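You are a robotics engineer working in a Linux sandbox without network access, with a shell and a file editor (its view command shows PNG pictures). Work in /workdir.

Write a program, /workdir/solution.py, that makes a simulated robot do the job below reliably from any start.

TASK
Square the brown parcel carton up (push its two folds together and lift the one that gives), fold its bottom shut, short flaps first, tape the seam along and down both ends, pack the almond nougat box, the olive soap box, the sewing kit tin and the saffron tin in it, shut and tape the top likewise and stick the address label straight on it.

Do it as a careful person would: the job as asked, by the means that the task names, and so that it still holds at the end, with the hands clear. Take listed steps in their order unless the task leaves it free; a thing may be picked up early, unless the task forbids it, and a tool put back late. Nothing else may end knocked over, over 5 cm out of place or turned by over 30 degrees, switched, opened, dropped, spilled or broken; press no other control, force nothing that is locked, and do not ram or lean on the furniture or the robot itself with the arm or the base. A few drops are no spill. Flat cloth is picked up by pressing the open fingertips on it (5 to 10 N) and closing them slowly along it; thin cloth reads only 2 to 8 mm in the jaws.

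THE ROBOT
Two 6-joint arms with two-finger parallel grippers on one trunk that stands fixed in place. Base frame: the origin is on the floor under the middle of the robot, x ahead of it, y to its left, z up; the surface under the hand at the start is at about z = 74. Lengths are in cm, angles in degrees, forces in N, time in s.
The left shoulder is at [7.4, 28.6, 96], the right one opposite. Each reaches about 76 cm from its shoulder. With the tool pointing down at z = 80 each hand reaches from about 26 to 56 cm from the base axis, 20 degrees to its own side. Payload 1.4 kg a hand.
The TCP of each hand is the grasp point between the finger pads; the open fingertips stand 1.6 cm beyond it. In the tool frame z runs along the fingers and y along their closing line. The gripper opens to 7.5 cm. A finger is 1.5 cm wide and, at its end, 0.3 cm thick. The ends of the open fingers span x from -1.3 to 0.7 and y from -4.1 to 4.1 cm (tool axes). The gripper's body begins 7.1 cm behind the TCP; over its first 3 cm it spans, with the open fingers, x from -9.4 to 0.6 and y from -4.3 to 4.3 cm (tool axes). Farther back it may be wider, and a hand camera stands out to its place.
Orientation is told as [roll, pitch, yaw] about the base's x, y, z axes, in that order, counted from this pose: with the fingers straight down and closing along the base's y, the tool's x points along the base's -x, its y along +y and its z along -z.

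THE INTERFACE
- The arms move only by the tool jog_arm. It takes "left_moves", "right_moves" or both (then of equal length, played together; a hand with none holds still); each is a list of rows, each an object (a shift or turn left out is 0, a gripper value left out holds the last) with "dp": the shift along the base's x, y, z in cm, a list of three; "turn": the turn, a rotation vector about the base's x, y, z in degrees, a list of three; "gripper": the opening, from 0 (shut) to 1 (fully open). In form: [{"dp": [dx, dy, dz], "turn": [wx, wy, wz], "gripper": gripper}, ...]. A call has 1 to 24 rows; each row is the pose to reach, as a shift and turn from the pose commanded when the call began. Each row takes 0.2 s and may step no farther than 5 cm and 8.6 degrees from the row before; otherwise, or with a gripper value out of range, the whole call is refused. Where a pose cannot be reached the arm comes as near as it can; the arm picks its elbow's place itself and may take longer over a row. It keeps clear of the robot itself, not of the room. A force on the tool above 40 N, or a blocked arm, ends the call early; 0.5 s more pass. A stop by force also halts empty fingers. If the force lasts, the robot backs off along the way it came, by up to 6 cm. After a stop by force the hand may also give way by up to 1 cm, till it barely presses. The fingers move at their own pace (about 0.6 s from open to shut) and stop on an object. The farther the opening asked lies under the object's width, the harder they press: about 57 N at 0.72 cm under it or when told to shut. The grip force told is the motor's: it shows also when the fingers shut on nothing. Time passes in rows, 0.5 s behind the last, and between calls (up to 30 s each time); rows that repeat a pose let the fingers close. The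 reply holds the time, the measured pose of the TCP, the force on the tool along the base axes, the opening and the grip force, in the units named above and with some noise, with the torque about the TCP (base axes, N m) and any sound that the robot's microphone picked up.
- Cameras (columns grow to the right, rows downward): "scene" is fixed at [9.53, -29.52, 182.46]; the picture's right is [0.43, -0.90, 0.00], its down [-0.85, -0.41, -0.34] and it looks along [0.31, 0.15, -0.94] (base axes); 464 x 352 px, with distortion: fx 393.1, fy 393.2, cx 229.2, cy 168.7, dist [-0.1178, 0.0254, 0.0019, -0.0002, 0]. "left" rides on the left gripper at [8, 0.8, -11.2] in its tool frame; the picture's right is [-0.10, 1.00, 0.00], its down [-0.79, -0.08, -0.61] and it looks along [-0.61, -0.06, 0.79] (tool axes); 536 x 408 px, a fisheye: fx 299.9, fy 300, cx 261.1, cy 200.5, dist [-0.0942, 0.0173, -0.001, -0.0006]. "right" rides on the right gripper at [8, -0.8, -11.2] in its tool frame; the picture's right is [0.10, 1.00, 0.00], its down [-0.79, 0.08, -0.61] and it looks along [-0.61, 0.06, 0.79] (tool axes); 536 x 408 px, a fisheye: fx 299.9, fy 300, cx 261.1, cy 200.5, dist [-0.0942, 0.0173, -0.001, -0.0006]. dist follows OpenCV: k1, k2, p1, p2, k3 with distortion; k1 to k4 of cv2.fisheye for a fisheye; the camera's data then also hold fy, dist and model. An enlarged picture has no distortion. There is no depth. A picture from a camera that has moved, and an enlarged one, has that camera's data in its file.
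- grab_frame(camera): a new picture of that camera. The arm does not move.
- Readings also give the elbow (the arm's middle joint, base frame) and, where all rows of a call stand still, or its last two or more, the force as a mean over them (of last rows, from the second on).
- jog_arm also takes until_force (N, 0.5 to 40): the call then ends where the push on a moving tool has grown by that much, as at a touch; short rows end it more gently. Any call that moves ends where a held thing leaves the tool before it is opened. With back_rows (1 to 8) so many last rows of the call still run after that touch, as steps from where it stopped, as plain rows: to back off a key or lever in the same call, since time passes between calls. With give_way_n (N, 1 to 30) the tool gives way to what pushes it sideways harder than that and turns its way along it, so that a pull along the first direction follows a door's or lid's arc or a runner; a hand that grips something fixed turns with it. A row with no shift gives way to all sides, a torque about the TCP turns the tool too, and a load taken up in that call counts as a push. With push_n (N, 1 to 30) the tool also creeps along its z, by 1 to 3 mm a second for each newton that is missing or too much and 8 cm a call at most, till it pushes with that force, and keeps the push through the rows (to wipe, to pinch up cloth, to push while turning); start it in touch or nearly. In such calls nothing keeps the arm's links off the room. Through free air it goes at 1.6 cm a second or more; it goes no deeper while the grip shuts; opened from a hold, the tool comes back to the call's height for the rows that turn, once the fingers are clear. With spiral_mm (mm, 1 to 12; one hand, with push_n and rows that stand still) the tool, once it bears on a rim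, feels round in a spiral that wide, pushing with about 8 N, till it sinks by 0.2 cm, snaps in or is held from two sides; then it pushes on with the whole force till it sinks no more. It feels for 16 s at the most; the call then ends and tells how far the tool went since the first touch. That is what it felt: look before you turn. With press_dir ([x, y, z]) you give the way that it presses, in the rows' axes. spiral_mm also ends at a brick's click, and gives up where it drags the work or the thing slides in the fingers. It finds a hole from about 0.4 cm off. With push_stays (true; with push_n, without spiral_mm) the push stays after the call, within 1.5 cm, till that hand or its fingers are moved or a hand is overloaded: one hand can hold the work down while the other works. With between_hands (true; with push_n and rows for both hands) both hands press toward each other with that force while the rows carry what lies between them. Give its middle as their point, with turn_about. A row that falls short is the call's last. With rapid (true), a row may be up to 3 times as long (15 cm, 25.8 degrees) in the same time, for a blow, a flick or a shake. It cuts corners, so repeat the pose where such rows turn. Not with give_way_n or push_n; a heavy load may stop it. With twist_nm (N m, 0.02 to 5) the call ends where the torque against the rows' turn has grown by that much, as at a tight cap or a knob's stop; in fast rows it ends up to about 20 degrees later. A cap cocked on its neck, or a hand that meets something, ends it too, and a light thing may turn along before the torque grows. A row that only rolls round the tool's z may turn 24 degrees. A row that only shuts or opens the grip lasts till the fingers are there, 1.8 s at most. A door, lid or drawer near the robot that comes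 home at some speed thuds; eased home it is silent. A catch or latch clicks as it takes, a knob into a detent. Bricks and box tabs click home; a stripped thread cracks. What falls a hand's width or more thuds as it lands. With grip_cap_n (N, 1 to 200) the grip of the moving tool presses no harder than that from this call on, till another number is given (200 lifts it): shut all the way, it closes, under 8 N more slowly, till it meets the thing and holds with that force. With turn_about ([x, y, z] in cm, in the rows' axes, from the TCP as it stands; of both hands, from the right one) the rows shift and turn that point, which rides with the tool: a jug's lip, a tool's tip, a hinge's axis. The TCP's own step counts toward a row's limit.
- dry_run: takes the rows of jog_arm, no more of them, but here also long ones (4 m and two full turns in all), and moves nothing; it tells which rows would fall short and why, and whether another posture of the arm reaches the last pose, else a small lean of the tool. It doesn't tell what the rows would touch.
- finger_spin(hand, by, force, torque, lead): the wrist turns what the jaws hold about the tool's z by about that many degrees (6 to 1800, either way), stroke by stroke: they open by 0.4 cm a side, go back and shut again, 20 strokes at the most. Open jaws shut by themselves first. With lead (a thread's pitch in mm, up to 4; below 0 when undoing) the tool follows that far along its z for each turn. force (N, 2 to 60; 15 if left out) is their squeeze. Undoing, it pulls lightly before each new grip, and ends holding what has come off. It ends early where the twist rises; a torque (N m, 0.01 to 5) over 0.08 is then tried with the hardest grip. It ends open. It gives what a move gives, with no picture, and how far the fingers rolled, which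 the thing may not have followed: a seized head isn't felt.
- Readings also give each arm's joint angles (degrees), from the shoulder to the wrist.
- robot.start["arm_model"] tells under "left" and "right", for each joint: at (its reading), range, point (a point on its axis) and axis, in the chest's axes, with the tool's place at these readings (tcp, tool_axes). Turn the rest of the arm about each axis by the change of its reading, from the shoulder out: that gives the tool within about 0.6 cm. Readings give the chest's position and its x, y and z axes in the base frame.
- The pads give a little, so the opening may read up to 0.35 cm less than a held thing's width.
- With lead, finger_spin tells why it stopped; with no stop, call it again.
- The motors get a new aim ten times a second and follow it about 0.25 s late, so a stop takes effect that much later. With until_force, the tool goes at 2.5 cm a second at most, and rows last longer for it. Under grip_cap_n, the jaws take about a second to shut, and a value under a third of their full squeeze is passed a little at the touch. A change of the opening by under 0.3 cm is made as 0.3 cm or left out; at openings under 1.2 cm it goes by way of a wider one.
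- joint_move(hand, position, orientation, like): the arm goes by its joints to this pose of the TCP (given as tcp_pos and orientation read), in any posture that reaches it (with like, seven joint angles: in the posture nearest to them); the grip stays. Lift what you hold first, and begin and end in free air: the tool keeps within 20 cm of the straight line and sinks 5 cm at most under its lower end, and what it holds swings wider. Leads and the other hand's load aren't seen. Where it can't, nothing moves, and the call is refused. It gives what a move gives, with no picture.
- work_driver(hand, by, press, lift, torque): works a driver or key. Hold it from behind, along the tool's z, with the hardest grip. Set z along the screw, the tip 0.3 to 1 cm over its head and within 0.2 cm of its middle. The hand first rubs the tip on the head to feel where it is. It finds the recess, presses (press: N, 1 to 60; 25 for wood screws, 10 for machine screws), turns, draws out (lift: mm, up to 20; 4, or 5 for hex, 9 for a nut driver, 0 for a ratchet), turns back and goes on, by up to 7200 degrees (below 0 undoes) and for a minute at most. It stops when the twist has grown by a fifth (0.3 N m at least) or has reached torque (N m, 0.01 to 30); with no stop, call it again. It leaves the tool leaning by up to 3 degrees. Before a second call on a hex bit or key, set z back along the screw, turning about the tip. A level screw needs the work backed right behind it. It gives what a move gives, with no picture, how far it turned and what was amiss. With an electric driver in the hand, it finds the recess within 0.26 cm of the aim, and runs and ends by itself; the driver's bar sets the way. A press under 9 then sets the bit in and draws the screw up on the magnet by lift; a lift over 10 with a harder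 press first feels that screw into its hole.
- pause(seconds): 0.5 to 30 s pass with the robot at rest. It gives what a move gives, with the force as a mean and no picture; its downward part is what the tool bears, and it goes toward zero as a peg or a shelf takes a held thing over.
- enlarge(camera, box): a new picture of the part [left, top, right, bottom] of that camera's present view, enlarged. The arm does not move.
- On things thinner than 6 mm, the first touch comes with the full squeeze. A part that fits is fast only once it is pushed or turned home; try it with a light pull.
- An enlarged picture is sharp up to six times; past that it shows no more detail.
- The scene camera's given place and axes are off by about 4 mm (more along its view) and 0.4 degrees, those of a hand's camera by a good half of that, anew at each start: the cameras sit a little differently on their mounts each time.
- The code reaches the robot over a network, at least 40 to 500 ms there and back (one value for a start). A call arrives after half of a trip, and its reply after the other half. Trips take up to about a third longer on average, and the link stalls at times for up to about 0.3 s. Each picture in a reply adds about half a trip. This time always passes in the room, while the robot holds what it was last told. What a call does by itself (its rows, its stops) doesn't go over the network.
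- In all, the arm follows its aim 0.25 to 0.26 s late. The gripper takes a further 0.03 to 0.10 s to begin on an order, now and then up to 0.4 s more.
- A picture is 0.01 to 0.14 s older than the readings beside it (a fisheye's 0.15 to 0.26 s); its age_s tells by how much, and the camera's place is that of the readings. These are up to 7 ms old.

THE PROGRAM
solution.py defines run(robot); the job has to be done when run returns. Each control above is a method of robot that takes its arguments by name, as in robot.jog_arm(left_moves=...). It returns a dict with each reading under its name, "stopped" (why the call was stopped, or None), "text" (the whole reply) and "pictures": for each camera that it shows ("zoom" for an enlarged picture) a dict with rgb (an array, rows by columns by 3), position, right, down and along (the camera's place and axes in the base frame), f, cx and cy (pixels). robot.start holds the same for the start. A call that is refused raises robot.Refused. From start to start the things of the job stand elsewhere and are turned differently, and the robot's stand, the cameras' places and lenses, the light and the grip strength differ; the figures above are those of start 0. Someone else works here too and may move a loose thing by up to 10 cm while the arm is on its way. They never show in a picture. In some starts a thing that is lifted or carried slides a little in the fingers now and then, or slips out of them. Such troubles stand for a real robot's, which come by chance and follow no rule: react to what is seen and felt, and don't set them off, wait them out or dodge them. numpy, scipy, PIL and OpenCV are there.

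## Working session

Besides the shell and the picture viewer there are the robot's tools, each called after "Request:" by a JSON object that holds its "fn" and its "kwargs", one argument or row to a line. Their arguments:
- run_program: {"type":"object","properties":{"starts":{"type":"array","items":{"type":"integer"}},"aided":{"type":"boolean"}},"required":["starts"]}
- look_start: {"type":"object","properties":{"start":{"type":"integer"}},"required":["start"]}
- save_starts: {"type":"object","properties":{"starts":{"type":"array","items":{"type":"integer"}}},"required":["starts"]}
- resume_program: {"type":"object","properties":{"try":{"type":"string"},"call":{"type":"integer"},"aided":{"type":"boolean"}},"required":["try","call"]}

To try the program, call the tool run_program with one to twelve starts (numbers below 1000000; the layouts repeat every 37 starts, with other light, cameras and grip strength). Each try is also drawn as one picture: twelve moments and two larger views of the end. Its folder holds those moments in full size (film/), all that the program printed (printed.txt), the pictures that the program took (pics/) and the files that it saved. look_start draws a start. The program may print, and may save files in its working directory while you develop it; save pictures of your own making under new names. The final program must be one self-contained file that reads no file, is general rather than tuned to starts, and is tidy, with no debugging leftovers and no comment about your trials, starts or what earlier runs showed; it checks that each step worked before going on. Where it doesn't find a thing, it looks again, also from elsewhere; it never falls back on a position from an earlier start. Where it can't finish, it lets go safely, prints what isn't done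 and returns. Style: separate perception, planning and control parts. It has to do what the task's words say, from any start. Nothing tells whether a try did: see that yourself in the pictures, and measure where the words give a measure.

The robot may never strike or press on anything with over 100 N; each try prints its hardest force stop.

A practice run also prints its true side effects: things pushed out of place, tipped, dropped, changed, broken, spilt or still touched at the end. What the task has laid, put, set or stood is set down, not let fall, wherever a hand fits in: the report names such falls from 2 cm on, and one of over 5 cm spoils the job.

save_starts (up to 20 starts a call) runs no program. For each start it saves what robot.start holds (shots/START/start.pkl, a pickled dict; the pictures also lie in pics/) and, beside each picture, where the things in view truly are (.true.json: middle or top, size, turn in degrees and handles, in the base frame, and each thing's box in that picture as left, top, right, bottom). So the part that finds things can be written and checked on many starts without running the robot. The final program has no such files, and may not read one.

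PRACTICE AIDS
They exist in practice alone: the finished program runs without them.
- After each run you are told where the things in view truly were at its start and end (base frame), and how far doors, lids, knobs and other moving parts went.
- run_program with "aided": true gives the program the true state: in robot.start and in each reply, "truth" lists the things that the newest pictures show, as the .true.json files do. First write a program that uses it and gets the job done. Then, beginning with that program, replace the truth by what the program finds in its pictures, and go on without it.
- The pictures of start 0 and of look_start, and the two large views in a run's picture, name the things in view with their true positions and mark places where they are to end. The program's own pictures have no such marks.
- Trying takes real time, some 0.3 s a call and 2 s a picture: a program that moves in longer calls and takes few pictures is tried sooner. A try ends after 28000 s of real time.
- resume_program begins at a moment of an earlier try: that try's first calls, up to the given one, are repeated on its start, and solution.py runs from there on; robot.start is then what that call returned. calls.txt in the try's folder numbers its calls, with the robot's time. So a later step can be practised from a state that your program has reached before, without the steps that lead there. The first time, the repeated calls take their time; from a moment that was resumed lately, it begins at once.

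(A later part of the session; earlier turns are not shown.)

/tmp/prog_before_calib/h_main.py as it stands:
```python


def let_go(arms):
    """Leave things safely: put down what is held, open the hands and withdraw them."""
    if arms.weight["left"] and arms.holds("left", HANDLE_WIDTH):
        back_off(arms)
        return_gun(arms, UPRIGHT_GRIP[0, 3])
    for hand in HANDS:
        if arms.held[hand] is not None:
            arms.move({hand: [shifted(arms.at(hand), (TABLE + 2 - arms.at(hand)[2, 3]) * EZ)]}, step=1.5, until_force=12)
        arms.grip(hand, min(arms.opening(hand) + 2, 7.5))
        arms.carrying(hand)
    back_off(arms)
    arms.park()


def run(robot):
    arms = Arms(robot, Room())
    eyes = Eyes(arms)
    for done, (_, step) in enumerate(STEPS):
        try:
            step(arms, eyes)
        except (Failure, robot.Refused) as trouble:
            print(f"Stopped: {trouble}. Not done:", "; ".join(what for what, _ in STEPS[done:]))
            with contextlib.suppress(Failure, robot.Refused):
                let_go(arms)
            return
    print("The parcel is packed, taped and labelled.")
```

```bash
cd /workdir; cat prog/g_job.py
```

```text
# ======================================================================================
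# The job, step by step
# ======================================================================================

# --------------------------------------------------------------------------------------
# Squaring up
# --------------------------------------------------------------------------------------

def pop(arms, eyes, place, firmness):
    """Push the folds together, lift the right one and push on till the carton gives. Returns its left fold, or None."""
    room = arms.room
    stays = False
    for attempt in range(4):
        flat = room.poses["flat"]
        offset = plan_fold_hold(room, flat)
        arms.travel(beside_folds(flat, offset, 7), grip=dict.fromkeys(HANDS, 0))
        if stays or attempt == 3:
            break
        stays = eyes.flat_stays()
    yaw, left, place = yaw_of(flat[:3, 0]), apply(flat, (offset, FLAT / 2, 0)), place + offset * EX
    clear = left + max(TRUNK_FRONT + 2 - apply(flat, (-WALL / 2 - FLAP, -FLAT / 2, 0))[0], 0) * flat[:3, 0]

    def held(share, force, lift, leans, first=clear):
        turned, at = yaw * (1 - share), first + share * (place - first)
        return squeezing(at, at + FLAT * unit(FLAT * heading(turned - 90) + lift * EZ), force, turned, leans, (2, 2 * (lift == 0)))

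    arms.move(together([beside_folds(flat, offset, z) for z in (1.5, 0.7, 0, -0.7)]), step=1.5)
    slope = 14 + 4 * firmness
    for way in ([held(0, 0, 0, (0, 0), left), held(0, 9, 0, (0, 4), left)], [held(0, 9, 0, (0, 8)), held(0, 9, 3, (0, slope))],
                [held(share, 9, 7, (29 * share ** 2, slope)) for share in (0, 0.25, 0.5, 0.75, 1)]):
        arms.move(together(way), step=1.5, turn=4.0)
        if abs(arms.span() - FLAT) > 3:
            bears = arms.aim["right"][1, 3] - arms.at("right")[1, 3] > 0.9 and arms.fingertip("right")[2] > TABLE + 2
            return vec(*arms.fingertip("left")[:2], TABLE) if bears and abs(yaw) < 8 and 34 < arms.span() < FLAT else None
    widest = arms.span() + 0.06 * 9
    for force, leans in ((14, (33, 6)), (17, (38, -2)), (20, (42, -8)), (23, (45, -12)), (26, (47, -15)), (29, (49, -18)), (32, (51, -18))):
        stop = arms.move(together([held(1, force, 7.5, leans)]), step=2.0, turn=5.0, hold=0)
        width = arms.span() + 0.06 * force
        if stop or arms.span() < 36:
            break
        if width < widest - 0.6:
            return place
        widest = max(widest, width)
    return None


def press_over(arms, left, first, seconds):
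    """Press the tube's corner well past square and hold it there, since the creases spring back."""
    arms.move({"right": [unfolding(left, angle, 0)["right"] for angle in range(first, 151, 5)]}, step=2)
    arms.wait(seconds)
    back = [unfolding(left, angle, 0)["right"] for angle in range(140, 79, -10)]
    arms.move({"right": back + [shifted(back[-1], (0, -8, 6))]}, step=2)


def square_up(arms, eyes):
    room = arms.room
    make_room(arms, eyes)
    start, end = squaring_places(room)
    for attempt in range(4):
        left = pop(arms, eyes, start, attempt)
        if left is not None:
            break
        arms.move({hand: [shifted(arms.at(hand), 5 * EZ)] for hand in HANDS})
        eyes.flat()
    else:
        raise Failure("the flat carton does not give")
    room.take("flat")
    forces = [(28, 18), (33, 10), (40, 6), (50, 4)] + [(angle, 3 if angle < 90 else 1.5) for angle in range(55, 101, 5)]
    shift = vec(np.clip(left[0], end[0] - 3, end[0] + 3), *end[1:]) - left
    arms.move(together([unfolding(left + np.clip((angle - 50) / 45, 0, 1) * shift, angle, force) for angle, force in forces]), step=2)
    left = left + shift
    off = shifted(arms.aim["left"], (0, 4, 2))
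    arms.move({"left": [off, shifted(off, (-2, 5, 8)), pose((34, end[1] + 24, 97), down(0, 0, -20))]}, hold=0)
    press_over(arms, left, 105, 25)
    room.carton = Carton((end[0], end[1] - LONG / 2, 0, 0))
    for attempt in range(3):
        eyes.carton()
        corner = 90 - room.carton.skew
        if corner > 89.5 or attempt == 2:
            break
        left = vec(*room.carton.place[:2], TABLE) + (LONG + SHORT * cosd(corner)) / 2 * EY
        arms.travel({"right": shifted(unfolding(left, corner, 0)["right"], (0, -5, 3))})
        press_over(arms, left, int(corner), 45)
    if not 80 < corner < 105:
        raise Failure("the carton does not stay square")


# --------------------------------------------------------------------------------------
# Moving the carton
# --------------------------------------------------------------------------------------

def carry(arms, place):
    """Pinch the far flap, raise the carton by it if it lies, and stand it at this place."""
    room, lying = arms.room, arms.room.carton.place[3] < 45
    cartons = glide(room.carton, place, 10 if lying else 5)
    before, *way, after = plan_carry(room, cartons)
    lifted = [arms.bearing("right", shifted(T, 0.8 * EZ), [(1.2 * EZ, carton.T[:3, 3])]) for T, carton in zip(way, cartons)]
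    arms.travel({"right": before}, grip={"right": 6.0})
    arms.move({"right": way[:1]}, step=1.5)
    if lying:
        arms.grip("right", 0, 4, hold=6)
        if arms.opening("right") < 0.15:
            arms.grip("right", 6.0)
            arms.move({"right": [before]})
            return
        arms.move({"right": lifted[1:4]}, step=1.2, turn=4.0)
    arms.grip("right", 0, 35, hold=5)
    arms.move({"right": lifted[3 * lying:]}, step=2.0, turn=4.0)
    arms.move({"right": [shifted(way[-1], -0.3 * EZ)]}, step=0.6)
    room.carton = cartons[-1]
    arms.grip("right", 3.5)
    arms.move({"right": [after]})


def stand_at(arms, eyes, place, leeway=1.0):
    for attempt in range(4):
        astray = arms.room.carton.place - place
        if max(np.hypot(*astray[:2]), abs(astray[2]) / 2) < leeway + 0.5 * attempt and astray[3] == 0:
            return
        carry(arms, place - (attempt > 0) * 0.5 * np.clip(astray, -3, 3) * (1, 1, 1, 0))
        eyes.carton()
    if arms.room.carton.place[3] < 45:
        raise Failure("the carton does not stand up")


def swing_over(arms, aside):
    """Lift the carton between two fingertips, this far off its middle, so that it swings over; set it down on its side."""
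    room, first = arms.room, arms.room.carton
    last = Carton(first.place * (1, 1, 0.5, 0) + (4, 0, 0, 0), 0, 90)
    last = last.moved(free_place(room, last, 2.5))
    start, end = apply(first.T, (-aside, 0, 0.2)), apply(last.T, (aside, 0, -0.2))
    aloft = vec(*end[:2], TABLE + 21)
    hold = plan_end_holds(room, [(start, first), (aloft, last), (end, last)])
    arms.travel(hold(start, first.yaw, 0, 3), grip=dict.fromkeys(HANDS, 0))
    arms.move(together([hold(start, first.yaw, force) for force in (0, 7, 15)] + [hold(start + 1.5 * EZ, first.yaw, 15)]),
              step=1.0, turn=3, grip_cap_n=200)
    if abs(arms.span() - LONG) > 2:
        arms.move(together([hold(start, first.yaw, 0), hold(start, first.yaw, 0, 4)]), step=1.2, turn=3)
    else:
        arms.move(together([hold(aloft + 0.7 * (start - aloft) * (1, 1, 0), first.yaw, 15), hold(aloft, last.yaw, 15)]), step=1.2, hold=3)
        arms.move(together([hold(end + 3 * EZ, last.yaw, 15), hold(end, last.yaw, 15)]), step=1.0)
        arms.move(together([hold(end, last.yaw, 0), hold(end, last.yaw, 0, 3)]), step=1.2, turn=3)
        room.carton = last


def lay_down(arms, eyes):
    for aside in (5.0, 4.5, 5.5, 5.0):
        swing_over(arms, aside)
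        if not eyes.bottom_up(eyes.carton()) and arms.room.carton.lower:
            return
        settle(arms, eyes, 1.5)
    raise Failure("the carton does not swing over")


def slide(arms, eyes, place):
    """Slide the carton, once it is stiff, to this place between two fingertips."""
    room = arms.room
    stations = [(apply(carton.T, (0, 0, 1.5)), carton) for carton in glide(room.carton, place, 5)]
    hold, way = plan_end_holds(room, stations[::2]), [(middle, carton.yaw) for middle, carton in stations]
    arms.travel(hold(*way[0], 0, 3), grip=dict.fromkeys(HANDS, 0))
    arms.move(together([hold(*way[0], 0)] + [hold(*station, 9) for station in way]), step=1.2, turn=3, hold=2, grip_cap_n=200)
    arms.move(together([hold(*way[-1], 0), hold(*way[-1], 0, 3)]), step=1.2, turn=3)
    room.carton = room.carton.moved(place)
    eyes.carton()


def settle(arms, eyes, leeway):
    """Slide the carton back to the work spot if it has strayed and has less room where it is."""
    room = arms.room
    spot, spares = work_spot(room, room.carton.lower), Workplace(room, room.carton.lower).spares
    for attempt in range(2):
        astray = room.carton.place - spot
        cramped = min(spares(room.carton.place)) < min(*spares(spot), 1.0) - leeway / 2
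        if max(np.hypot(*astray[:2]), abs(astray[2]) / 2.5) < (1 + attempt / 2) * leeway * (1 if cramped else 2.5):
            return
        slide(arms, eyes, spot)


def turn_parcel(arms, eyes):
    """Slide the parcel round till its seam runs across."""
    room = arms.room
    for attempt in range(2):
        if abs(room.carton.yaw) > 12:
            slide(arms, eyes, free_place(room, room.carton.moved(room.carton.place * (1, 1, 0, 1)), 4) + (0, 0, 5, 0))


# --------------------------------------------------------------------------------------
# Folding
# --------------------------------------------------------------------------------------

SHORT_FLAPS, LONG_FLAPS = dict(left="left", right="right"), dict(left="near", right="far")
OUTSIDE, TWISTED, SPRING_BACK = -27, 50, 0.6
SHORT_REST, LONG_REST = 95, 53  # the angles to which folded flaps spring back


class Folding:
    """Bends two opposite flaps in, one with each hand."""

    def __init__(self, arms, sides, last):
        self.arms, self.sides, self.carton = arms, sides, arms.room.carton
        self.rests = {hand: self.carton.upper[side] or -5 for hand, side in sides.items()}
        first = OUTSIDE + max(0, min(self.rests.values()))
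        self.styles = plan_creasing(arms.room, sides, first, last)
        arms.travel({hand: self.bending(hand, first) for hand in HANDS}, grip=dict.fromkeys(HANDS, 0))

    def bending(self, hand, angle):
        side = self.sides[hand]
        return creasing(self.carton, hand, side, self.styles[hand], angle, crease_force(side, angle, self.rests[hand]))

    def backed(self, hand, angle):
        """Commands with which one hand bends its flap and the other takes that push up, low on its own."""
        backer = other(hand)
        push = crease_force(self.sides[hand], angle, self.rests[hand]) * cosd(angle)
        stands = self.rests[backer] + 1.5 * push
        return {hand: self.bending(hand, angle),
                backer: creasing(self.carton, backer, self.sides[backer], self.styles[backer], stands, push / cosd(stands), True)}

    def break_creases(self):
        for hand in HANDS[::-1]:
            angles = [angle for angle in (-18, -5, 4, 12, 20, 30, 40, 50, 60) if angle > self.rests[hand] - 16]
            self.arms.move(together([self.backed(hand, angle) for angle in angles]), step=1.2, turn=4.0)
            self.rests[hand] = 30
            self.arms.move(together([self.backed(hand, angle) for angle in (45, 30, 20)]), step=1.5, turn=4.0, hold=0)

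    def bend(self, first, last, hands=HANDS):
        self.arms.move({hand: [self.bending(hand, angle) for angle in range(first, last + 1, 10)] for hand in hands},
                       step=1.2, turn=4.0)
        self.carton.upper.update({self.sides[hand]: last for hand in hands})

    def let_go(self, rest, hands=HANDS):
        self.rests.update(dict.fromkeys(hands, rest))
        ways = {hand: [self.bending(hand, angle) for angle in range(self.carton.upper[self.sides[hand]] - 10, rest - 26, -10)]
                for hand in hands}
        self.arms.move({hand: way + [shifted(way[-1], 3 * EZ)] for hand, way in ways.items()}, step=2.5)
        self.carton.upper.update({self.sides[hand]: rest for hand in hands})


def fold_long_flaps(arms, eyes):
    for attempt in range(3):
        settle(arms, eyes, 1.5)
        folding = Folding(arms, LONG_FLAPS, 100)
        folding.bend(20, 100)
        arms.wait(8)
        folding.let_go(LONG_REST)
        if eyes.flaps_stay(("near", "far"), LONG_REST):
            return settle(arms, eyes, 1.0)
    raise Failure("the long flaps do not stay folded")


def twist_in(arms, eyes, hand, side, last):
    """Pinch a flap and turn it in till its crease has given. Unlike a push, that neither shifts nor flattens the carton."""
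    room, torque = arms.room, 2.25 * (LONG + SHORT - SIDES[side][1])
    for deeper in (0, 1, 0, 1.5):
        carton = room.carton
        grip = plan_twisting(room, hand, side, last, arms.body(other(hand)).at(arms.at(other(hand))))
        grip = (*grip[:2], grip[2] - deeper, grip[3])
        arms.travel({hand: twisting(carton, hand, side, grip, 0, off=6)}, grip={hand: 4.5})
        arms.move({hand: [twisting(carton, hand, side, grip, 0)]}, step=1.5)
        arms.grip(hand, 0, 200, hold=4)
        pinched = arms.holds(hand, CARD)
        if pinched:
            arms.move({hand: [twisting(carton, hand, side, grip, angle, torque) for angle in np.linspace(10, last, 5)]}, step=1.2, turn=4.0, hold=8)
            pinched, carton.upper[side] = arms.holds(hand, CARD), round(SPRING_BACK * last)
            arms.move({hand: [twisting(carton, hand, side, grip, carton.upper[side])]}, step=1.2, turn=4.0)
        arms.grip(hand, 2.5)
        arms.move({hand: [twisting(carton, hand, side, grip, carton.upper[side], off=6)]})
        if pinched:
            return
        carton.upper[side] = 0
        eyes.carton(hand)
    raise Failure(f"the {side} flap slips from the fingers")


def start_short_flaps(arms, eyes):
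    for side in ("right", "left"):
        twist_in(arms, eyes, "left", side, 45)
        eyes.carton()
    if arms.room.carton.lower:
        settle(arms, eyes, 1.5)
    folding = Folding(arms, SHORT_FLAPS, 140)
    folding.break_creases()
    return folding


def fold_bottom(arms, eyes):
    stand_at(arms, eyes, work_spot(arms.room, 0), 2.5)
    folding = start_short_flaps(arms, eyes)
    for attempt in range(3):
        folding.bend(20, 140)
        arms.wait(8)
        folding.let_go(SHORT_REST)
        if eyes.flaps_stay(("left", "right"), SHORT_REST):
            break
        folding = Folding(arms, SHORT_FLAPS, 140)
    else:
        raise Failure("the short flaps do not stay folded")
    for side in ("far", "near"):
        twist_in(arms, eyes, "right", side, TWISTED)
        eyes.carton()
    fold_long_flaps(arms, eyes)


def fold_top(arms, eyes):
    """The goods keep the left short flap from being folded over, so a finger holds it under the long ones."""
    room = arms.room
    eyes.carton()
    folding = start_short_flaps(arms, eyes)
    folding.bend(20, 110)
    folding.bend(120, 140, ["right"])
    arms.wait(10)
    folding.let_go(SHORT_REST, ["right"])
    for side in ("far", "near"):
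        arms.move({"left": [holding(room.carton, 7)]}, step=1.2, turn=4.0)
< truncated lines 316-370 >
...LE_WIDTH, 40)
    shift = shift * (apart(first, room.poses["gun"])[0] < 2)
    arms.move({"left": [shifted(at, shift)]}, step=0.7, hold=2)
    arms.grip("left", 5.5)
    arms.move({"left": [shifted(above, shift)]})
    room.put("gun", shifted(room.poses["gun"], shift))
    eyes.close_look("left", "gun")


def take_gun(arms, eyes):
    """Take the gun lightly by the end of its handle, let it swing down as the hand tips up, and clamp it. Returns the grip."""
    room = arms.room
    arms.park("right")
    at = pick(arms, eyes, "left", "gun", lambda: plan_gun_hold(room, SWING_HOLD), 5.5, HANDLE_WIDTH, 15)[1]
    (x, y, _), first_lean = at[:3, 3], math.degrees(math.atan2(at[0, 2], -at[2, 2]))
    lay = room.take("gun")
    if room.gun_home is None or apart(lay, room.gun_home)[0] > 5:
        room.gun_home = lay
    way = [at_handle(vec(x + share * (54 - x), y, z), yaw_of(lay[:3, 0]), max(lean, first_lean), force) for share, z, lean, force in
           ((0, 82, 0, 2), (0.1, 91, 10, 2), (0.3, 99, 30, 3), (0.5, 106, 55, 4), (0.8, 111, 90, 4), (1, 116, 118, 4))]
    arms.move({"left": way[:3]}, step=1.5, turn=4)
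    if arms.holds("left", HANDLE_WIDTH):
        arms.carrying("left", weight=(GUN_WEIGHT, np.zeros(3)))
        if arms.move({"left": way[3:]}, step=1.5, turn=4, hold=3):
            arms.move({"left": way[-1:]}, step=1.5, turn=4, hold=3)
        arms.grip("left", 0, 200, hold=3)
    if not arms.holds("left", HANDLE_WIDTH):
        arms.carrying("left")
        room.put("gun", lay)
        return None
    grip = eyes.gun_grip(UPRIGHT_GRIP, 5)
    arms.carrying("left", placed(inv(grip), GUN_BODY), (GUN_WEIGHT, apply(inv(grip), GUN_MIDDLE)))
    if eyes.gun_hangs(grip):
        return grip
    return_gun(arms, eyes, grip)
    return None


def return_gun(arms, eyes, grip):
    """Let the gun swing part of the way back in the fingers, stand its nose on the table and lay it down."""
    home = shifted(arms.room.gun_home, (-0.7, 0.7, 0))  # the nose skids a little as the gun comes down
    yaw, nose = yaw_of(home[:3, 0]), apply(home, (15.3, 0, -GUN_HEIGHT / 2))
    y = apply(home, HANDLE)[1]

    def hanging(x, z, lean):
        return at_handle(vec(x, y, z), yaw, lean, GUN_WEIGHT)

    def lowering(tilt, lean, force, up=0.0):
        return at_handle(apply(turn_about(nose, home[:3, 1], tilt), handle) + up * EZ, yaw, lean, force)

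    arms.travel({"left": pose((52, y, 114), down(yaw, 95))})
    arms.carrying("left")
    arms.grip("left", 0, 15, hold=3)
    arms.move({"left": [hanging(48, 108, 60)]}, step=1.5, turn=4, hold=0)
    for force in (15, 11, 8):
        arms.move({"left": [hanging(45, 106, 28)]}, step=1.5, turn=4, hold=3, grip={"left": 0}, grip_cap_n=force)
        arms.grip("left", 0, 200, hold=3)
        grip = eyes.gun_grip(pose(grip[:3, 3], rot(EY, 38)), 14)
        bend = 180 - rotvec(grip[:3, :3])[1]
        if bend < 144:
            break
    handle, tilt = apply(home, (grip[0, 3] - 0.5, HANDLE[1], 0)), np.clip(bend - 74, 60, 70)
    arms.move({"left": [lowering(tilt, bend - tilt, 6, 5), lowering(tilt, bend - tilt, 1)]}, step=1.5, turn=4, hold=2)
    arms.move({"left": [lowering(54, bend - tilt - 10, -1), lowering(45, 45, -1)]}, step=1.5, turn=4, grip={"left": 0}, grip_cap_n=force + 1)
    arms.move({"left": [lowering(tilt, lean, 0) for tilt, lean in ((35, 24), (25, 8), (12, 0), (0, 0))]}, step=1.5, turn=4, hold=2)
    arms.grip("left", 5.5)
    arms.move({"left": [at_handle(handle + 8 * EZ, yaw)]})
    arms.room.put("gun", arms.room.gun_home)


class Taping:
    """Runs the gun in the left hand along the seam while the right hand holds the carton."""

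    def __init__(self, arms, eyes, grip):
        self.arms, self.eyes, self.carton = arms, eyes, arms.room.carton
        self.grip, self.aside = grip, 0.0
        self.across, self.ahead = self.carton.T[:3, 0], -self.carton.T[:3, 1]

    def astray(self, station):
        """From where the roller should be to where it is, by the arm's readings."""
        return apply(self.arms.at("left") @ inv(self.grip), ROLLER) - apply(seam_station(self.carton, *station)[0], ROLLER)

    def roll(self, stations, **options):
        way = [shifted(rolling(self.carton, self.grip, *station), self.aside * self.across) for station in stations]
        self.arms.move({"left": way}, **{"step": 1.0, "turn": 4.0, "hold": 0, **options})
        return self.astray(stations[-1])

    def lay(self, stations, **options):
        """Roll on, steering back to the seam."""
        astray = self.roll(stations, **options)
        if np.linalg.norm(astray) > 3.5:
            raise Failure("the tape gun has left the seam")
        self.aside -= 0.7 * astray @ self.across
        return astray

    def line_up(self, station, bias=0.0):
        for attempt in range(3):
            beside = self.roll([station], step=1.5, hold=1) @ self.across - bias
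            if abs(beside) < 0.25:
                break
            self.aside -= beside

    def sight(self, swing, height=None):
        """Learn from the scene camera how far the gun has swung across the seam."""
        seen, tool = self.eyes.sight_roller(self.grip, swing, height), self.arms.at("left")
        if seen is not None:
            roller = apply(tool @ inv(self.grip), ROLLER)
            lever = np.cross(tool[:3, 1], roller - tool[:3, 3]) @ self.across
            self.grip = self.grip @ pose(R=rot(EY, -math.degrees((seen - roller) @ self.across / lever)))

    def feel(self, station, outward, give):
        """Learn the same from a face that the roller bears on. The arm gives way somewhat more than it reads."""
        error = np.clip(self.astray(station) @ outward + give, -1.5, 1.5)
        self.grip = inv(shifted(self.arms.at("left") @ inv(self.grip), -error * outward)) @ self.arms.at("left")

    def first_wall(self):
        self.roll([ABOVE_FIRST], step=2.0, hold=3)
        self.grip = self.eyes.gun_grip(self.grip, 0.5)
        self.sight(2.5)
        self.line_up(BEFORE_FIRST, 0.3)
        self.roll([ON_FIRST], hold=1)
        self.feel(ON_FIRST, -self.ahead, 0.7)
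        self.lay(UP_FIRST_WALL[:1])

    def mount_top(self, farther):
        """Come over the corner and set the roller down just beyond it. Returns whether it stays on top."""
        way, (along, *rest) = UP_FIRST_WALL[1:], ONTO_TOP
        aim = along = along + farther
        for attempt in range(3):
            short = along - aim - self.roll(way + [(aim, *rest, 0, 1.6)], hold=1) @ self.ahead
            aim, way = aim + short, []
            if abs(short) < 0.4:
                break
        return self.roll([(aim - short, *rest, 6)], hold=1)[2] > -1.8

    def begin(self):
        self.roll([OVER_FIRST], step=2.5, hold=2)
        self.sight(5)
        for farther in (0, 0.7, 1.4):
            self.first_wall()
            if self.mount_top(farther):
                return
        raise Failure("the roller does not get onto the carton")

    def last_wall(self):
        self.feel(SECOND_HALF[-1], EZ, 0.35)
        leaving, before, pressing_on = plan_last_wall(self.arms.room, self.carton, self.grip)
        self.roll(leaving)
        self.line_up(before)
        self.lay(pressing_on)
        self.roll(CUT, step=2)

    def run(self):
        arms, carton = self.arms, self.carton
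        arms.travel({"left": seam_station(carton, *OVER_FIRST)[0] @ self.grip})
        seam, edge = plan_taping(arms.room, carton.shut(), self.grip)
        arms.travel({"right": seam_hold(carton, *seam, 0, 8.5)}, grip={"right": 7.5})
        arms.move({"right": [seam_hold(carton, *seam, force, off) for force, off in ((0, 5), (8, 3.5), (12, 0))]}, step=1.2)
        arms.room.carton = carton.shut()
        self.begin()
        self.lay([MIDWAY])
        self.feel(MIDWAY, EZ, 0.35)
        arms.move({"right": [seam_hold(carton, *seam, 0, 0), seam_hold(carton, *seam, 0, 3)]}, step=2, hold=0)
        arms.move({"right": [edge_hold(carton, *edge, force, off) for force, off in ((0, 3), (0, 0), (12, 0))]}, step=2, grip={"right": 0})
        for station in SECOND_HALF:
            self.sight(2.5, carton.T[2, 3] + TOP + ROLLER_RADIUS)
            self.lay([station])
        self.last_wall()

    def withdraw(self):
        """Raise the roller from wherever it is, bring the gun back over the carton and take the right hand away."""
        arms = self.arms
        gun = inv(self.carton.T) @ arms.at("left") @ inv(self.grip)
        (_, y, z), tilt = apply(gun, ROLLER), math.degrees(math.asin(gun[1, 0]))
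        if z < TOP + 6:
            self.roll([(-y, 0, ON_TOP, share * tilt, 0, height) for share, height in ((0.7, max(z - TOP, 0) + 1), (0.3, 8))], step=2)
        self.roll([WITHDRAWN], step=3)
        arms.move({"right": [shifted(arms.at("right"), up * EZ) for up in (0.5, 4.5)]})
        arms.park("right")


def tape_seam(arms, eyes):
    for attempt in range(4):
        grip = take_gun(arms, eyes)
        if grip is None:
            continue
        taping = Taping(arms, eyes, grip)
        try:
            taping.run()
        except Failure as trouble:
            print("Taping broke off:", trouble)
        taping.withdraw()
        if arms.holds("left", HANDLE_WIDTH):
            return_gun(arms, eyes, taping.grip)
        arms.carrying("left")
        taped = eyes.taped()
        arms.park()
        eyes.find("gun")
        if taped:
            return
        settle(arms, eyes, 1.0)
    raise Failure("the tape does not cover the seam")


def back_off(arms):
    """Lift both hands from whatever they touch."""
    for hand in HANDS[::-1]:
        arms.move({hand: [arms.bearing(hand, shifted(arms.at(hand), up * EZ)) for up in (0, 8)]}, step=1.5)
    arms.park("right")


# --------------------------------------------------------------------------------------
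# Packing and labelling
# --------------------------------------------------------------------------------------

def turn_over(arms, eyes):
    lay_down(arms, eyes)
    stand_at(arms, eyes, work_spot(arms.room, 90), 6)
    settle(arms, eyes, 1.0)


def pack(arms, eyes, name):
    room, (width, length, _) = arms.room, GOODS[name]
    for attempt in range(3):
        above, at = pick(arms, eyes, "right", name, lambda: plan_fetching(room, name), 7.5, width, 14)
        arms.carrying("right", placed(inv(at) @ room.take(name), np.array([(0, y, 0, width / 2) for y in (1 - length / 2, 0, length / 2 - 1)])))
        stow = stowing(room.carton, *SLOTS[name])
        arms.move({"right": [above]}, step=1.5)
        if arms.holds("right", width):
            arms.travel({"right": stow[0]})
        if arms.holds("right", width):
            arms.move({"right": stow[1:]}, step=1.5, hold=2)
            arms.grip("right", width + 1.1)
            arms.carrying("right")
            arms.move({"right": stow[-2::-1]}, step=2)
            if eyes.packed(name) or not eyes.astray(name):
                return
        else:
            arms.carrying("right")
            if not eyes.astray(name):
                arms.travel({"right": stow[0]}, grip={"right": 7.5})
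                if eyes.packed(name):
                    return
                eyes.find(name)
    raise Failure(f"the {name} does not get into the carton")


def aim_label(arms, eyes, place, hold):
    """Hold the label over its place. Returns where to aim so that it comes to lie there; None if it is not in sight."""
    arms.travel({"left": laying(place, *hold, 10)})
    motion = eyes.held_label(shifted(place, arms.fingertip("left") - apply(place, (1.5 - LABEL[0] / 2, 0, 0))))
    return None if motion is None else inv(motion) @ place


def take_label(arms, eyes):
    """Peel the label off its feeder and hold it over the parcel. Returns its place there, the aim, and the grip and tilt for laying it."""
    room = arms.room
    for attempt in range(3):
        arms.travel({"left": plan_viewing(room, "left", room.poses["label"][:3, 3], 22)}, grip={"left": 4.5})
        if eyes.close_look("left", "label") is None:
            arms.park()
            eyes.find("label")
            continue
        label = room.poses["label"]
        grip, tilt, (side, *lay) = plan_labelling(room)
        pinch = shifted(label_grip(label, *grip, *tilt), 0.9 * EZ + 0.5 * attempt * label[:3, 0])
        arms.travel({"left": shifted(pinch, -4 * label[:3, 0])})
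        arms.move({"left": [pinch]}, step=1, hold=2)
        arms.grip("left", 0, 200, hold=4)
        arms.move({"left": [shifted(pinch, up * EZ - back * label[:3, 0]) for up, back in ((1.5, 1), (5, 1), (11, 0))]}, step=0.8)
        place, hold = label_place(room.carton, side), (*grip, *lay)
        aim = aim_label(arms, eyes, place, hold)
        if aim is not None or not eyes.shows("label"):
            return place, place if aim is None else aim, hold
    raise Failure("the label does not come off its feeder")


def lay_label(arms, place, aim, hold, force):
    """Lay the label down from its far end, hold that end with the right hand, let go of the other and press it on all over."""
    R = plan_smoothing(arms.room, place, arms.body("left").at(laying(aim, *hold, 1.2)))
    arms.travel({"right": smoothing(place, R, 9, 0, 0, 6)}, grip={"right": 0})
    arms.move({"left": [laying(aim, *hold, height) for height in (10, 7, 5.5, 4, 2.5, 1.2)]}, step=0.5, hold=2)
    arms.move({"right": [smoothing(place, R, 3.5, 0, *press) for press in ((0, 3), (0, 0), (force, 0))]}, step=1.5, hold=2)
    arms.grip("left", 0.9)
    arms.move({"left": [shifted(arms.aim["left"], up * EZ - back * place[:3, 0]) for up, back in ((0, 4), (5, 7))]}, step=0.7)
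    arms.park("left")
    spots = [(0, 0), (-4.2, 0), (-4.2, 2.6), (0, 2.6), (4.2, 2.6), (4.2, -2.6), (0, -2.6), (-4.2, -2.6)]
    arms.move({"right": [smoothing(place, R, 3.5, 0, 0, 2)] + [
        smoothing(place, R, *spot, *press) for spot in spots for press in ((0, 2), (0, 0), (7, 0), (7, 0), (0, 0), (0, 2))]}, step=1.5)


def stick_label(arms, eyes):
    turn_parcel(arms, eyes)
    arms.park("right")
    place, aim, hold = take_label(arms, eyes)
    for force in (8, 11, 14):
        lay_label(arms, place, aim, hold, force)
        eyes.carton()
        stuck = eyes.stuck_label(place)
        arms.park()
        if stuck is not None:
            break
        arms.grip("left", 0, 200, hold=4)
        aim = aim_label(arms, eyes, place, hold)
        if aim is None:
            break
    if stuck is None or abs(wrap(yaw_of(stuck[:3, 0]) - arms.room.carton.yaw, 90)) > 8:
        raise Failure("the label does not lie straight on the parcel")


STEPS = [("look the table over", lambda arms, eyes: eyes.survey()), ("square the carton up", square_up),
         ("fold the bottom shut", fold_bottom), ("tape the bottom", tape_seam), ("turn the carton over", turn_over),
         *[(f"pack the {name}", lambda arms, eyes, name=name: pack(arms, eyes, name)) for name in GOODS],
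         ("fold the top shut", fold_top), ("tape the top", tape_seam), ("stick the label on", stick_label)]
```

```bash
cd /workdir; sed -n 305,375p prog/g_job.py; cat prog/h_main.py
```

```text
def fold_top(arms, eyes):
    """The goods keep the left short flap from being folded over, so a finger holds it under the long ones."""
    room = arms.room
    eyes.carton()
    folding = start_short_flaps(arms, eyes)
    folding.bend(20, 110)
    folding.bend(120, 140, ["right"])
    arms.wait(10)
    folding.let_go(SHORT_REST, ["right"])
    for side in ("far", "near"):
        arms.move({"left": [holding(room.carton, 7)]}, step=1.2, turn=4.0)
        eyes.carton("right")
        twist_in(arms, eyes, "right", side, TWISTED)
    free = shifted(holding(room.carton), 2 * EZ)
    arms.move({"left": [free, shifted(free, 4 * EZ + 3 * room.carton.outward("left"))]}, step=2)
    room.carton.upper["left"] = 90
    eyes.carton()
    fold_long_flaps(arms, eyes)


# --------------------------------------------------------------------------------------
# Taping
# --------------------------------------------------------------------------------------

def hover(arms, eyes, hand, name, plan, opening):
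    """Bring a hand over a thing and look at it, from there or else from afar, till the thing is where it was thought to be."""
    confirmed = False
    for attempt in range(6):
        expected, (above, at) = arms.room.poses[name], plan()
        arms.travel({hand: above}, grip={hand: opening})
        seen = eyes.close_look(hand, name)
        if seen is None and confirmed:
            return above, at
        if seen is None:
            arms.park()
            confirmed = np.less(apart(expected, eyes.find(name)), (1.5, 8)).all()
        elif np.less(apart(expected, seen), (1.5, 8)).all():
            return seen @ inv(expected) @ above, seen @ inv(expected) @ at
    raise Failure(f"the {name} does not stay in sight")


def pick(arms, eyes, hand, name, plan, opening, width, force):
    """Close a hand on a thing, which may be moved up to the last. Returns the poses above it and at it."""
    for attempt in range(5):
        above, at = hover(arms, eyes, hand, name, plan, opening)
        expected = arms.room.poses[name]
        arms.move({hand: [above, at]}, step=1.5, hold=2, until_force=20)
        seen = eyes.close_look(hand, name)
        slack = (opening - width) / 2 + 0.3
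        if arms.at(hand)[2, 3] < at[2, 3] + 0.9 and (seen is None or np.less(apart(expected, seen), (1 + slack, 14)).all()):
            arms.grip(hand, 0, force, hold=5)
            if arms.holds(hand, width):
                arms.room.put(name, expected)
                return above, at
            arms.grip(hand, opening)
        arms.move({hand: [above]})
    raise Failure(f"the {name} does not come into the hand")


def make_room(arms, eyes):
    """Slide the gun aside a little if it lies too near to where the carton will stand."""
    room, shift = arms.room, plan_gun_shift(arms.room)
    if shift is None:
        return
    first = room.poses["gun"]
    above, at = pick(arms, eyes, "left", "gun", lambda: plan_gun_hold(room, -7), 5.5, HANDLE_WIDTH, 40)
    shift = shift * (apart(first, room.poses["gun"])[0] < 2)
    arms.move({"left": [shifted(at, shift)]}, step=0.7, hold=2)
    arms.grip("left", 5.5)
    arms.move({"left": [shifted(above, shift)]})
    room.put("gun", shifted(room.poses["gun"], shift))


def let_go(arms, eyes):
    """Leave things safely: put down what is held, open the hands and withdraw them."""
    if arms.weight["left"] and arms.holds("left", HANDLE_WIDTH):
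        back_off(arms)
        return_gun(arms, eyes, UPRIGHT_GRIP)
    for hand in HANDS:
        if arms.held[hand] is not None:
            arms.move({hand: [shifted(arms.at(hand), (TABLE + 2 - arms.at(hand)[2, 3]) * EZ)]}, step=1.5, until_force=12)
        arms.grip(hand, min(arms.opening(hand) + 2, 7.5))
        arms.carrying(hand)
    back_off(arms)
    arms.park()


def run(robot):
    arms = Arms(robot, Room())
    eyes = Eyes(arms)
    for done, (_, step) in enumerate(STEPS):
        try:
            step(arms, eyes)
        except (Failure, robot.Refused) as trouble:
            print(f"Stopped: {trouble}. Not done:", "; ".join(what for what, _ in STEPS[done:]))
            with contextlib.suppress(Failure, robot.Refused):
                let_go(arms, eyes)
            return
    print("The parcel is packed, taped and labelled.")
```

```bash
cd /workdir; cat prog/d_plan.py; cat prog/e_control.py
```

```text
# ======================================================================================
# Planning: the robot is a set of balls, the room a set of blocks
# ======================================================================================

FINGER_END = np.array([(x, y, 1.6) for x in (-1.3, 0.7) for y in (-0.3, 0.3)])
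FINGER = ((1.6, -1.3, 0.2), (0.0, -1.8, 0.6), (-1.5, -2.5, 1.2), (-3.5, -4.5, 1.8), (-5.5, -7.3, 2.4))  # z, x, thickness
HAND_BODY = np.array(
    [(x, y, -8.6, 1.5) for x in (-7.9, -4.4, -0.9) for y in (-2.8, 0, 2.8)]
    + [(x, y, -7.2, 0.1) for x in (-9.3, -7, -4.4, -2, 0.5) for y in (-4.2, 4.2)]
    + [(-9.3, y, -7.2, 0.1) for y in (-2, 0, 2)]
    + [(-4.4, 0, -12.5, 3.7), (-4.4, 0, -16.6, 3.7), (1, 0, -12, 1.7), (4, 0, -12, 1.5), (8, 0, -11.7, 2.0)])
WRIST_BODY = np.array([(7.4, 0, 6.5, 3.0), (0, 0, 0, 3.7)] + [(9.8, y, z, 0.5) for y in (-2.4, 2.4) for z in (6.5, 9)])
UPPER_ARM_BODY = np.array([(0, 0, z, 4.2) for z in (0, 7, 14, 20, 26.4)])
FOREARM_BODY = np.array([(x, 0, 6, 3.7) for x in (3, 7, 11, 15, 20, 24.5)])
ELBOW_GUARD = np.array([(3, 0, 5.3, 7.2), (11, 0, 5, 4.6)])  # the robot keeps its other arm this far off


def finger_balls(opening, tips):
    return np.array([(x, side * (opening / 2 + thick), z, 0.1) for z, back, thick in FINGER[0 if tips else 2:]
                     for x in (0.6, back / 2, back) for side in (-1, 1)])


class Body:
    """One arm with its hand at some opening, and whatever it holds (balls in the tool frame)."""

    def __init__(self, hand, opening=0.0, held=None, tips=True):
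        self.hand = hand
        self.tool = np.vstack([finger_balls(opening, tips), HAND_BODY] + ([] if held is None else [held]))

    def at_joints(self, q):
        _, shoulder, elbow, pitch, _, tcp = arm_frames(self.hand, q)
        return np.vstack([placed(tcp, self.tool), placed(pitch, WRIST_BODY), placed(elbow, FOREARM_BODY),
                          placed(shoulder, UPPER_ARM_BODY), placed(elbow, ELBOW_GUARD)])

    def at(self, T):
        return self.at_joints(joints_for(self.hand, T)[0])

    def room(self, q, obstacles):
        """How much room the arm has in this posture: to the blocks, to the other arm and to its own shoulder."""
        balls = self.at_joints(q)
        solid = balls[:-len(ELBOW_GUARD)]
        return min(obstacles.gap(solid), math.inf if obstacles.balls is None else arms_gap(balls, obstacles.balls),
                   arms_gap(solid[:len(self.tool)], solid[-len(UPPER_ARM_BODY):]) - 0.5 if q[2] > 110 else math.inf)


def limbs(hand, T, opening):
    """The parts of an arm, each as balls whose hull covers it in a picture."""
    _, shoulder, elbow, pitch, _, _ = arm_frames(hand, joints_for(hand, T)[0])
    fingers = finger_balls(opening, True)
    return ([placed(T, part) for part in (fingers[::2], fingers[1::2], HAND_BODY[:-4], HAND_BODY[-5:-3], HAND_BODY[-3:])]
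            + [placed(pitch, WRIST_BODY), placed(elbow, FOREARM_BODY), placed(shoulder, UPPER_ARM_BODY)])


TRUNK = [np.array([(x, y, 84, 0) for x in (-10, 15.5) for y in (-48, 48)]), np.array([(-8, 0, 86, 4), (-8, 0, 150, 4)])]


class Obstacles:
    """Blocks, and the balls of the other arm, to keep clear of."""

    def __init__(self, blocks, balls=None):
        self.middles = np.array([T[:3, 3] for T, _ in blocks])
        self.axes = np.array([T[:3, :3] for T, _ in blocks])
        self.halves = np.array([half for _, half in blocks])
        self.balls = balls

    def gap(self, balls):
        d = np.abs((balls[None, :, :3] - self.middles[:, None]) @ self.axes) - self.halves[:, None]
        return (np.linalg.norm(np.maximum(d, 0), axis=2) + np.minimum(d.max(axis=2), 0) - balls[:, 3]).min()


def arms_gap(A, B):
    return (cdist(A[:, :3], B[:, :3]) - A[:, 3:] - B[:, 3]).min() - 1.0


def margin(body, stroke, enough=-99.0):
    """The least room (cm) that a stroke of (pose, obstacles) leaves to them and to the arm's limits."""
    solved = [joints_for(body.hand, T) for T, _ in stroke]
    least = min(spare for _, spare in solved) / 4
    for (q, _), (_, obstacles) in zip(solved, stroke):
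        if least < enough:
            break
        least = min(least, body.room(q, obstacles))
    return least


def best_of(body, options, stroke, ample=1.5):
    """Of (cost, choice) options the choice whose stroke leaves most room for the least cost, and that room."""
    score, found = -99.0, (None, -99.0)
    for cost, choice in sorted(options, key=lambda option: option[0]):
        if ample - cost <= score:
            break
        room = margin(body, stroke(choice), score + cost)
        if min(room, ample) - cost > score:
            score, found = min(room, ample) - cost, (choice, room)
    return found


def touching(point, R, push):
    """TCP pose with the foremost corner of the shut fingertips, along push, at this point."""
    ahead = FINGER_END @ (R.T @ np.asarray(push, float))
    weight = np.exp(6 * (ahead - ahead.max()) / np.linalg.norm(push))
    return pose(np.asarray(point, float) - R @ (weight @ FINGER_END / weight.sum()), R)


def tip_at(point, R):
    return pose(np.asarray(point, float) - R @ FINGER_END.mean(axis=0), R)


def pushing(hand, point, R, push, force):
    """Command that has the shut fingertips push along push with this force at this point."""
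    return pressing(hand, touching(point, R, push), force * unit(push), point)


def joint_line(qa, qb, every):
    n = max(1, math.ceil(np.abs((qb - qa) * vec(1.6, 1.5, 1.2, 1, 1, 0.8)).max() / every))
    return [qa + (qb - qa) * k / n for k in range(1, n + 1)]


def rest_pose(hand):
    """Folded up, where the arm hides little of the table."""
    return pose((24, 29, 108), down(0, 30)) if hand == "left" else pose((18, -50, 106), down(-55, 30))


def plan_rest(room, hand, eye):
    """Where an arm hides least of the work from a camera at this place."""
    sights = np.array([(x, y, z) for x in range(26, 63, 6) for y in range(-48, 53, 5) for z in (TABLE, TABLE + 15)])
    worth = np.where(np.hypot(sights[:, 0] - 42, sights[:, 1] - 2) < 21, 1.0, 0.15 * (sights[:, 2] == TABLE))
    lines = (sights - eye) / np.linalg.norm(sights - eye, axis=1, keepdims=True)
    body, obstacles, side = Body(hand, 7.5), Obstacles(room.blocks()), -MIRROR[hand]

    def cost(T):
        (q, spare), balls = joints_for(hand, T), body.at(T)[:-len(ELBOW_GUARD)]
        offsets = balls[:, :3] - eye
        hidden = ((offsets ** 2).sum(axis=1) - (lines @ offsets.T) ** 2 < (balls[:, 3] + 1.5) ** 2).any(axis=1)
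        cramped = spare < 10 or body.room(q, obstacles) < 3.5 or side * T[1, 3] < 22
        return worth @ hidden + np.abs(q - usual).sum() / 40 + 1000 * cramped

    usual = joints_for(hand, rest_pose(hand))[0]
    return min([rest_pose(hand)] + [pose(vec(*ARM_FOOT[hand][:2], z) + radius * heading(side * turn), down(side * turn, lean))
                                    for turn in range(-20, 126, 18) for radius in (18, 26, 36, 46)
                                    for z in (98, 106, 120, 134) for lean in (0, 30, 70)], key=cost)


def within_reach(hand, T, spare=0.5):
    """A pose near this one, rather turned than shifted, that keeps the joints this far within their limits."""
    if reach(hand, T) > 0.6 * spare:
        return T
    nears = [T]
    for _ in range(8):
        q = joints_for(hand, pose(T[:3, 3], nears[-1][:3, :3]))[0]
        nears.append(arm_frames(hand, np.clip(q, JOINT_LOW + spare, JOINT_HIGH - spare))[-1])
    return min(nears[1:], key=lambda near: np.dot(apart(near, T), (1, 0.12)))


def route(body, A, B, obstacles):
    """Joint way points from A to B through free air, and the room by which the way falls short."""
    hand = body.hand
    poses = [A, B]
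    for T in (A, B):
        back = T @ pose((0, 0, -7))
        poses += [within_reach(hand, each, 5) for each in (back, shifted(back, 10 * EZ), *(shifted(T, up * EZ) for up in (6, 13, 22)))]
    side = -MIRROR[hand]
    poses += [rest_pose(hand)] + [pose((x, side * y, z), down(side * (y - 30), lean))
                                  for x, y, z, lean in ((36, 28, 100, 10), (38, 26, 112, 55), (42, 8, 112, 55))]
    solved = [joints_for(hand, T) for T in poses]
    nodes = [np.clip(q, JOINT_LOW, JOINT_HIGH) for k, (q, spare) in enumerate(solved) if k < 2 or spare > 1]
    ends = [(T[:3, 3], body.room(q, obstacles)) for T, q in zip((A, B), nodes)]

    def lack(qa, qb):
        worst = 0.0
        for q in joint_line(qa, qb, 4.0):
            tcp = arm_frames(hand, q)[-1][:3, 3]
            wanted = min([3.5] + [gap - 0.4 + 0.12 * np.linalg.norm(tcp - p) for p, gap in ends])
            worst = max(worst, wanted - body.room(q, obstacles))
        return worst

    lacks = {}
    costs = np.array([[np.abs(qa - qb).max() + 0.3 * np.abs(qa - qb).sum() + 5 for qb in nodes] for qa in nodes])
    while True:
        before = dijkstra(costs, indices=0, return_predecessors=True)[1]
        way = [1]
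        while way[0] != 0:
            way.insert(0, before[way[0]])
        edges = list(zip(way, way[1:]))
        unknown = [edge for edge in edges if edge not in lacks]
        if not unknown:
            return [nodes[k] for k in way], max(lacks[edge] for edge in edges)
        for i, j in unknown:
            lacks[i, j] = lacks[j, i] = lack(nodes[i], nodes[j])
            costs[i, j] = costs[j, i] = costs[i, j] + 400 * lacks[i, j] + 1000 * (lacks[i, j] > 1)


# ======================================================================================
# Control
# ======================================================================================

def other(hand):
    return HANDS[hand == "left"]


def together(commands):
    """A list of commands for both hands as a way for each."""
    return {hand: [command[hand] for command in commands] for hand in commands[0]}


class Arms:
    """Moves the two arms and keeps track of what they were last told."""

    def __init__(self, robot, room):
        self.robot, self.room = robot, room
        self.state = dict(robot.start)
        BIAS.update(dict.fromkeys(HANDS, UNBIASED))
        self.aim = {hand: self.at(hand) for hand in HANDS}
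        self.held = dict.fromkeys(HANDS)
        self.weight = dict.fromkeys(HANDS)
        self.rests = {hand: rest_pose(hand) for hand in HANDS}
        self.heard = []

    def reading(self, hand):
        R = Rotation.from_euler("xyz", self.state[hand + "_orientation"], degrees=True).as_matrix()
        return pose(self.state[hand + "_tcp_pos"], R @ TOOL_DOWN)

    def at(self, hand):
        return as_true(hand, self.reading(hand))

    def allow_for(self, biases):
        """From now on, reckon with these biases of the arms."""
        self.aim = {hand: as_true(hand, as_read(hand, self.aim[hand]), biases[hand]) for hand in HANDS}
        BIAS.update(biases)

    def fingertip(self, hand):
        return apply(self.at(hand), FINGER_END.mean(axis=0))

    def span(self):
        return np.linalg.norm(self.fingertip("left") - self.fingertip("right"))

    def opening(self, hand):
        return self.state[hand + "_opening"]

    def force(self, hand):
        return vec(*self.state[hand + "_ft_force"])

    def body(self, hand, opening=None, tips=True):
        return Body(hand, self.opening(hand) if opening is None else opening, self.held[hand], tips)

    def obstacles(self, hand=None, without=()):
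        """The room and, if a hand is named, the other arm as it stands."""
        balls = None if hand is None else self.body(other(hand)).at(self.at(other(hand)))
        return Obstacles(self.room.blocks(without), balls)

    def call(self, name, **arguments):
        reply = getattr(self.robot, name)(**arguments)
        self.state.update(reply)
        self.heard += [sound.strip() for sound in (reply.get("heard") or "").split(",") if sound.strip()]
        return reply

    def look(self, camera):
        return Camera(self.call("grab_frame", camera=camera)["pictures"][camera])

    def enlarge(self, camera, box):
        return Camera(self.call("enlarge", camera=camera, box=[int(b) for b in box])["pictures"]["zoom"])

    def wait(self, seconds):
        while seconds >= 0.5:
            self.call("pause", seconds=min(seconds, 30))
            seconds -= 30

    def bearing(self, hand, T, loads=()):
        """The command that holds the hand at T with what it carries, and with these further loads."""
        carried = [] if self.weight[hand] is None else [(self.weight[hand][0] * EZ, apply(T, self.weight[hand][1]))]
        return exerting(hand, T, carried + list(loads))

    def play(self, rows, grip=None, **options):
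        """Send rows of poses, as many for each hand. Returns None, or why the arms stopped short."""
        for first in range(0, len(next(iter(rows.values()))), 24):
            moves = {}
            for hand, poses in rows.items():
                A, *read = (as_read(hand, T) for T in (self.aim[hand], *poses[first:first + 24]))
                jaws = {"gripper": grip[hand] / 7.5} if grip and hand in grip else {}
                moves[hand + "_moves"] = [dict(dp=(T - A)[:3, 3].tolist(), turn=rotvec((T @ inv(A))[:3, :3]).tolist(), **jaws)
                                          for T in read]
            reply = self.call("jog_arm", **moves, **options)
            stop = reply["stopped"] or next((key for key in reply if "out of reach" in key), None)
            for hand, poses in rows.items():
                self.aim[hand] = self.bearing(hand, self.at(hand)) if stop else poses[first:first + 24][-1]
            if stop:
                return stop
        return None

    def move(self, ways, step=3.0, turn=6.0, hold=1, grip=None, **options):
        """Go through way points, a list for each hand, on straight lines and in step with each other."""
        rows = {hand: [] for hand in ways}
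        last = {hand: self.aim[hand] for hand in ways}
        for k in range(max(len(way) for way in ways.values())):
            goal = {hand: within_reach(hand, way[min(k, len(way) - 1)]) for hand, way in ways.items()}
            count = max(1, *(math.ceil(max(d / step, a / turn) - 1e-6) for d, a in
                             (apart(last[hand], goal[hand]) for hand in ways)))
            for hand in ways:
                rows[hand] += [blend(last[hand], goal[hand], (i + 1) / count) for i in range(count)]
            last = goal
        return self.play({hand: rows[hand] + [last[hand]] * hold for hand in ways}, grip, **options)

    def grip(self, hand, opening, force=200, hold=2):
        self.move({hand: [self.aim[hand]]}, hold=hold, grip={hand: opening}, grip_cap_n=force)

    def holds(self, hand, width):
        """Whether the jaws stand as they would on a thing this wide."""
        return max(width - 0.45, width / 2) < self.opening(hand) < width + 0.45

    def carrying(self, hand, balls=None, weight=None):
        """Note the shape and the weight (N, and where it acts) of what a hand has taken up, or that it is empty."""
        self.held[hand], self.weight[hand] = balls, weight

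    def park(self, *hands):
        goals = {hand: self.rests[hand] for hand in hands or HANDS if apart(self.aim[hand], self.rests[hand])[0] > 2}
        if goals:
            self.travel(goals)

    def travel(self, goals, grip=None, without=()):
        """Bring hands to these poses through free air, round whatever is in the way."""
        for attempt in range(3):
            stop = None
            for ways in self.schedule(goals, grip or {}, without):
                ways = {hand: [self.bearing(hand, arm_frames(hand, q)[-1]) for q in way] for hand, way in ways.items()}
                slow = any(self.weight[hand] for hand in ways)
                stop = stop or self.move(ways, step=3.5 if slow else 4.3, turn=5.0 if slow else 7.5, grip=grip)
            if stop is None or all(np.less(apart(self.bearing(hand, self.at(hand)), T), (3, 9)).all()
                                   or np.less(apart(self.at(hand), T), (3, 9)).all() for hand, T in goals.items()):
                return self.true_up(goals)
        raise Failure("an arm cannot get to where it is needed")

    def true_up(self, goals):
        """In free air: take up what the readings still differ from these poses."""
        gaps = {hand: apart(self.at(hand), T) for hand, T in goals.items()}
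        astray = [hand for hand, (distance, angle) in gaps.items() if distance > 0.7 or angle > 2.5]
        for hand in astray:
            self.aim[hand] = self.bearing(hand, self.at(hand))
        if astray:
            self.move({hand: [self.bearing(hand, goals[hand])] for hand in astray})

    def schedule(self, goals, grip, without):
        """Joint rows for the hands: together if they stay apart, else one after the other."""
        bodies = {hand: self.body(hand, max(self.opening(hand), grip.get(hand, 0))) for hand in HANDS}
        blocks, plans = self.room.blocks(without), []
        for order in itertools.permutations(goals):
            stands, ways, worst = {hand: self.at(hand) for hand in HANDS}, {}, 0.0
            for hand in order:
                obstacles = Obstacles(blocks, bodies[other(hand)].at(stands[other(hand)]))
                nodes, lack = route(bodies[hand], stands[hand], goals[hand], obstacles)
                ways[hand] = [q for qa, qb in zip(nodes, nodes[1:]) for q in joint_line(qa, qb, 6.5) + [qb]][:-1]
                stands[hand], worst = goals[hand], max(worst, lack)
            plans.append((worst, ways))
            if worst < 0.3:
                break
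        ways = min(plans, key=lambda plan: plan[0])[1]
        if len(ways) == 2:
            count = max(len(way) for way in ways.values())
            even = {hand: [way[math.ceil((k + 1) * len(way) / count) - 1] for k in range(count)]
                    for hand, way in ways.items()}
            if all(arms_gap(bodies["left"].at_joints(a), bodies["right"].at_joints(b)) > 2
                   for a, b in zip(even["left"], even["right"])):
                return [even]
        return [{hand: way} for hand, way in ways.items()]
```

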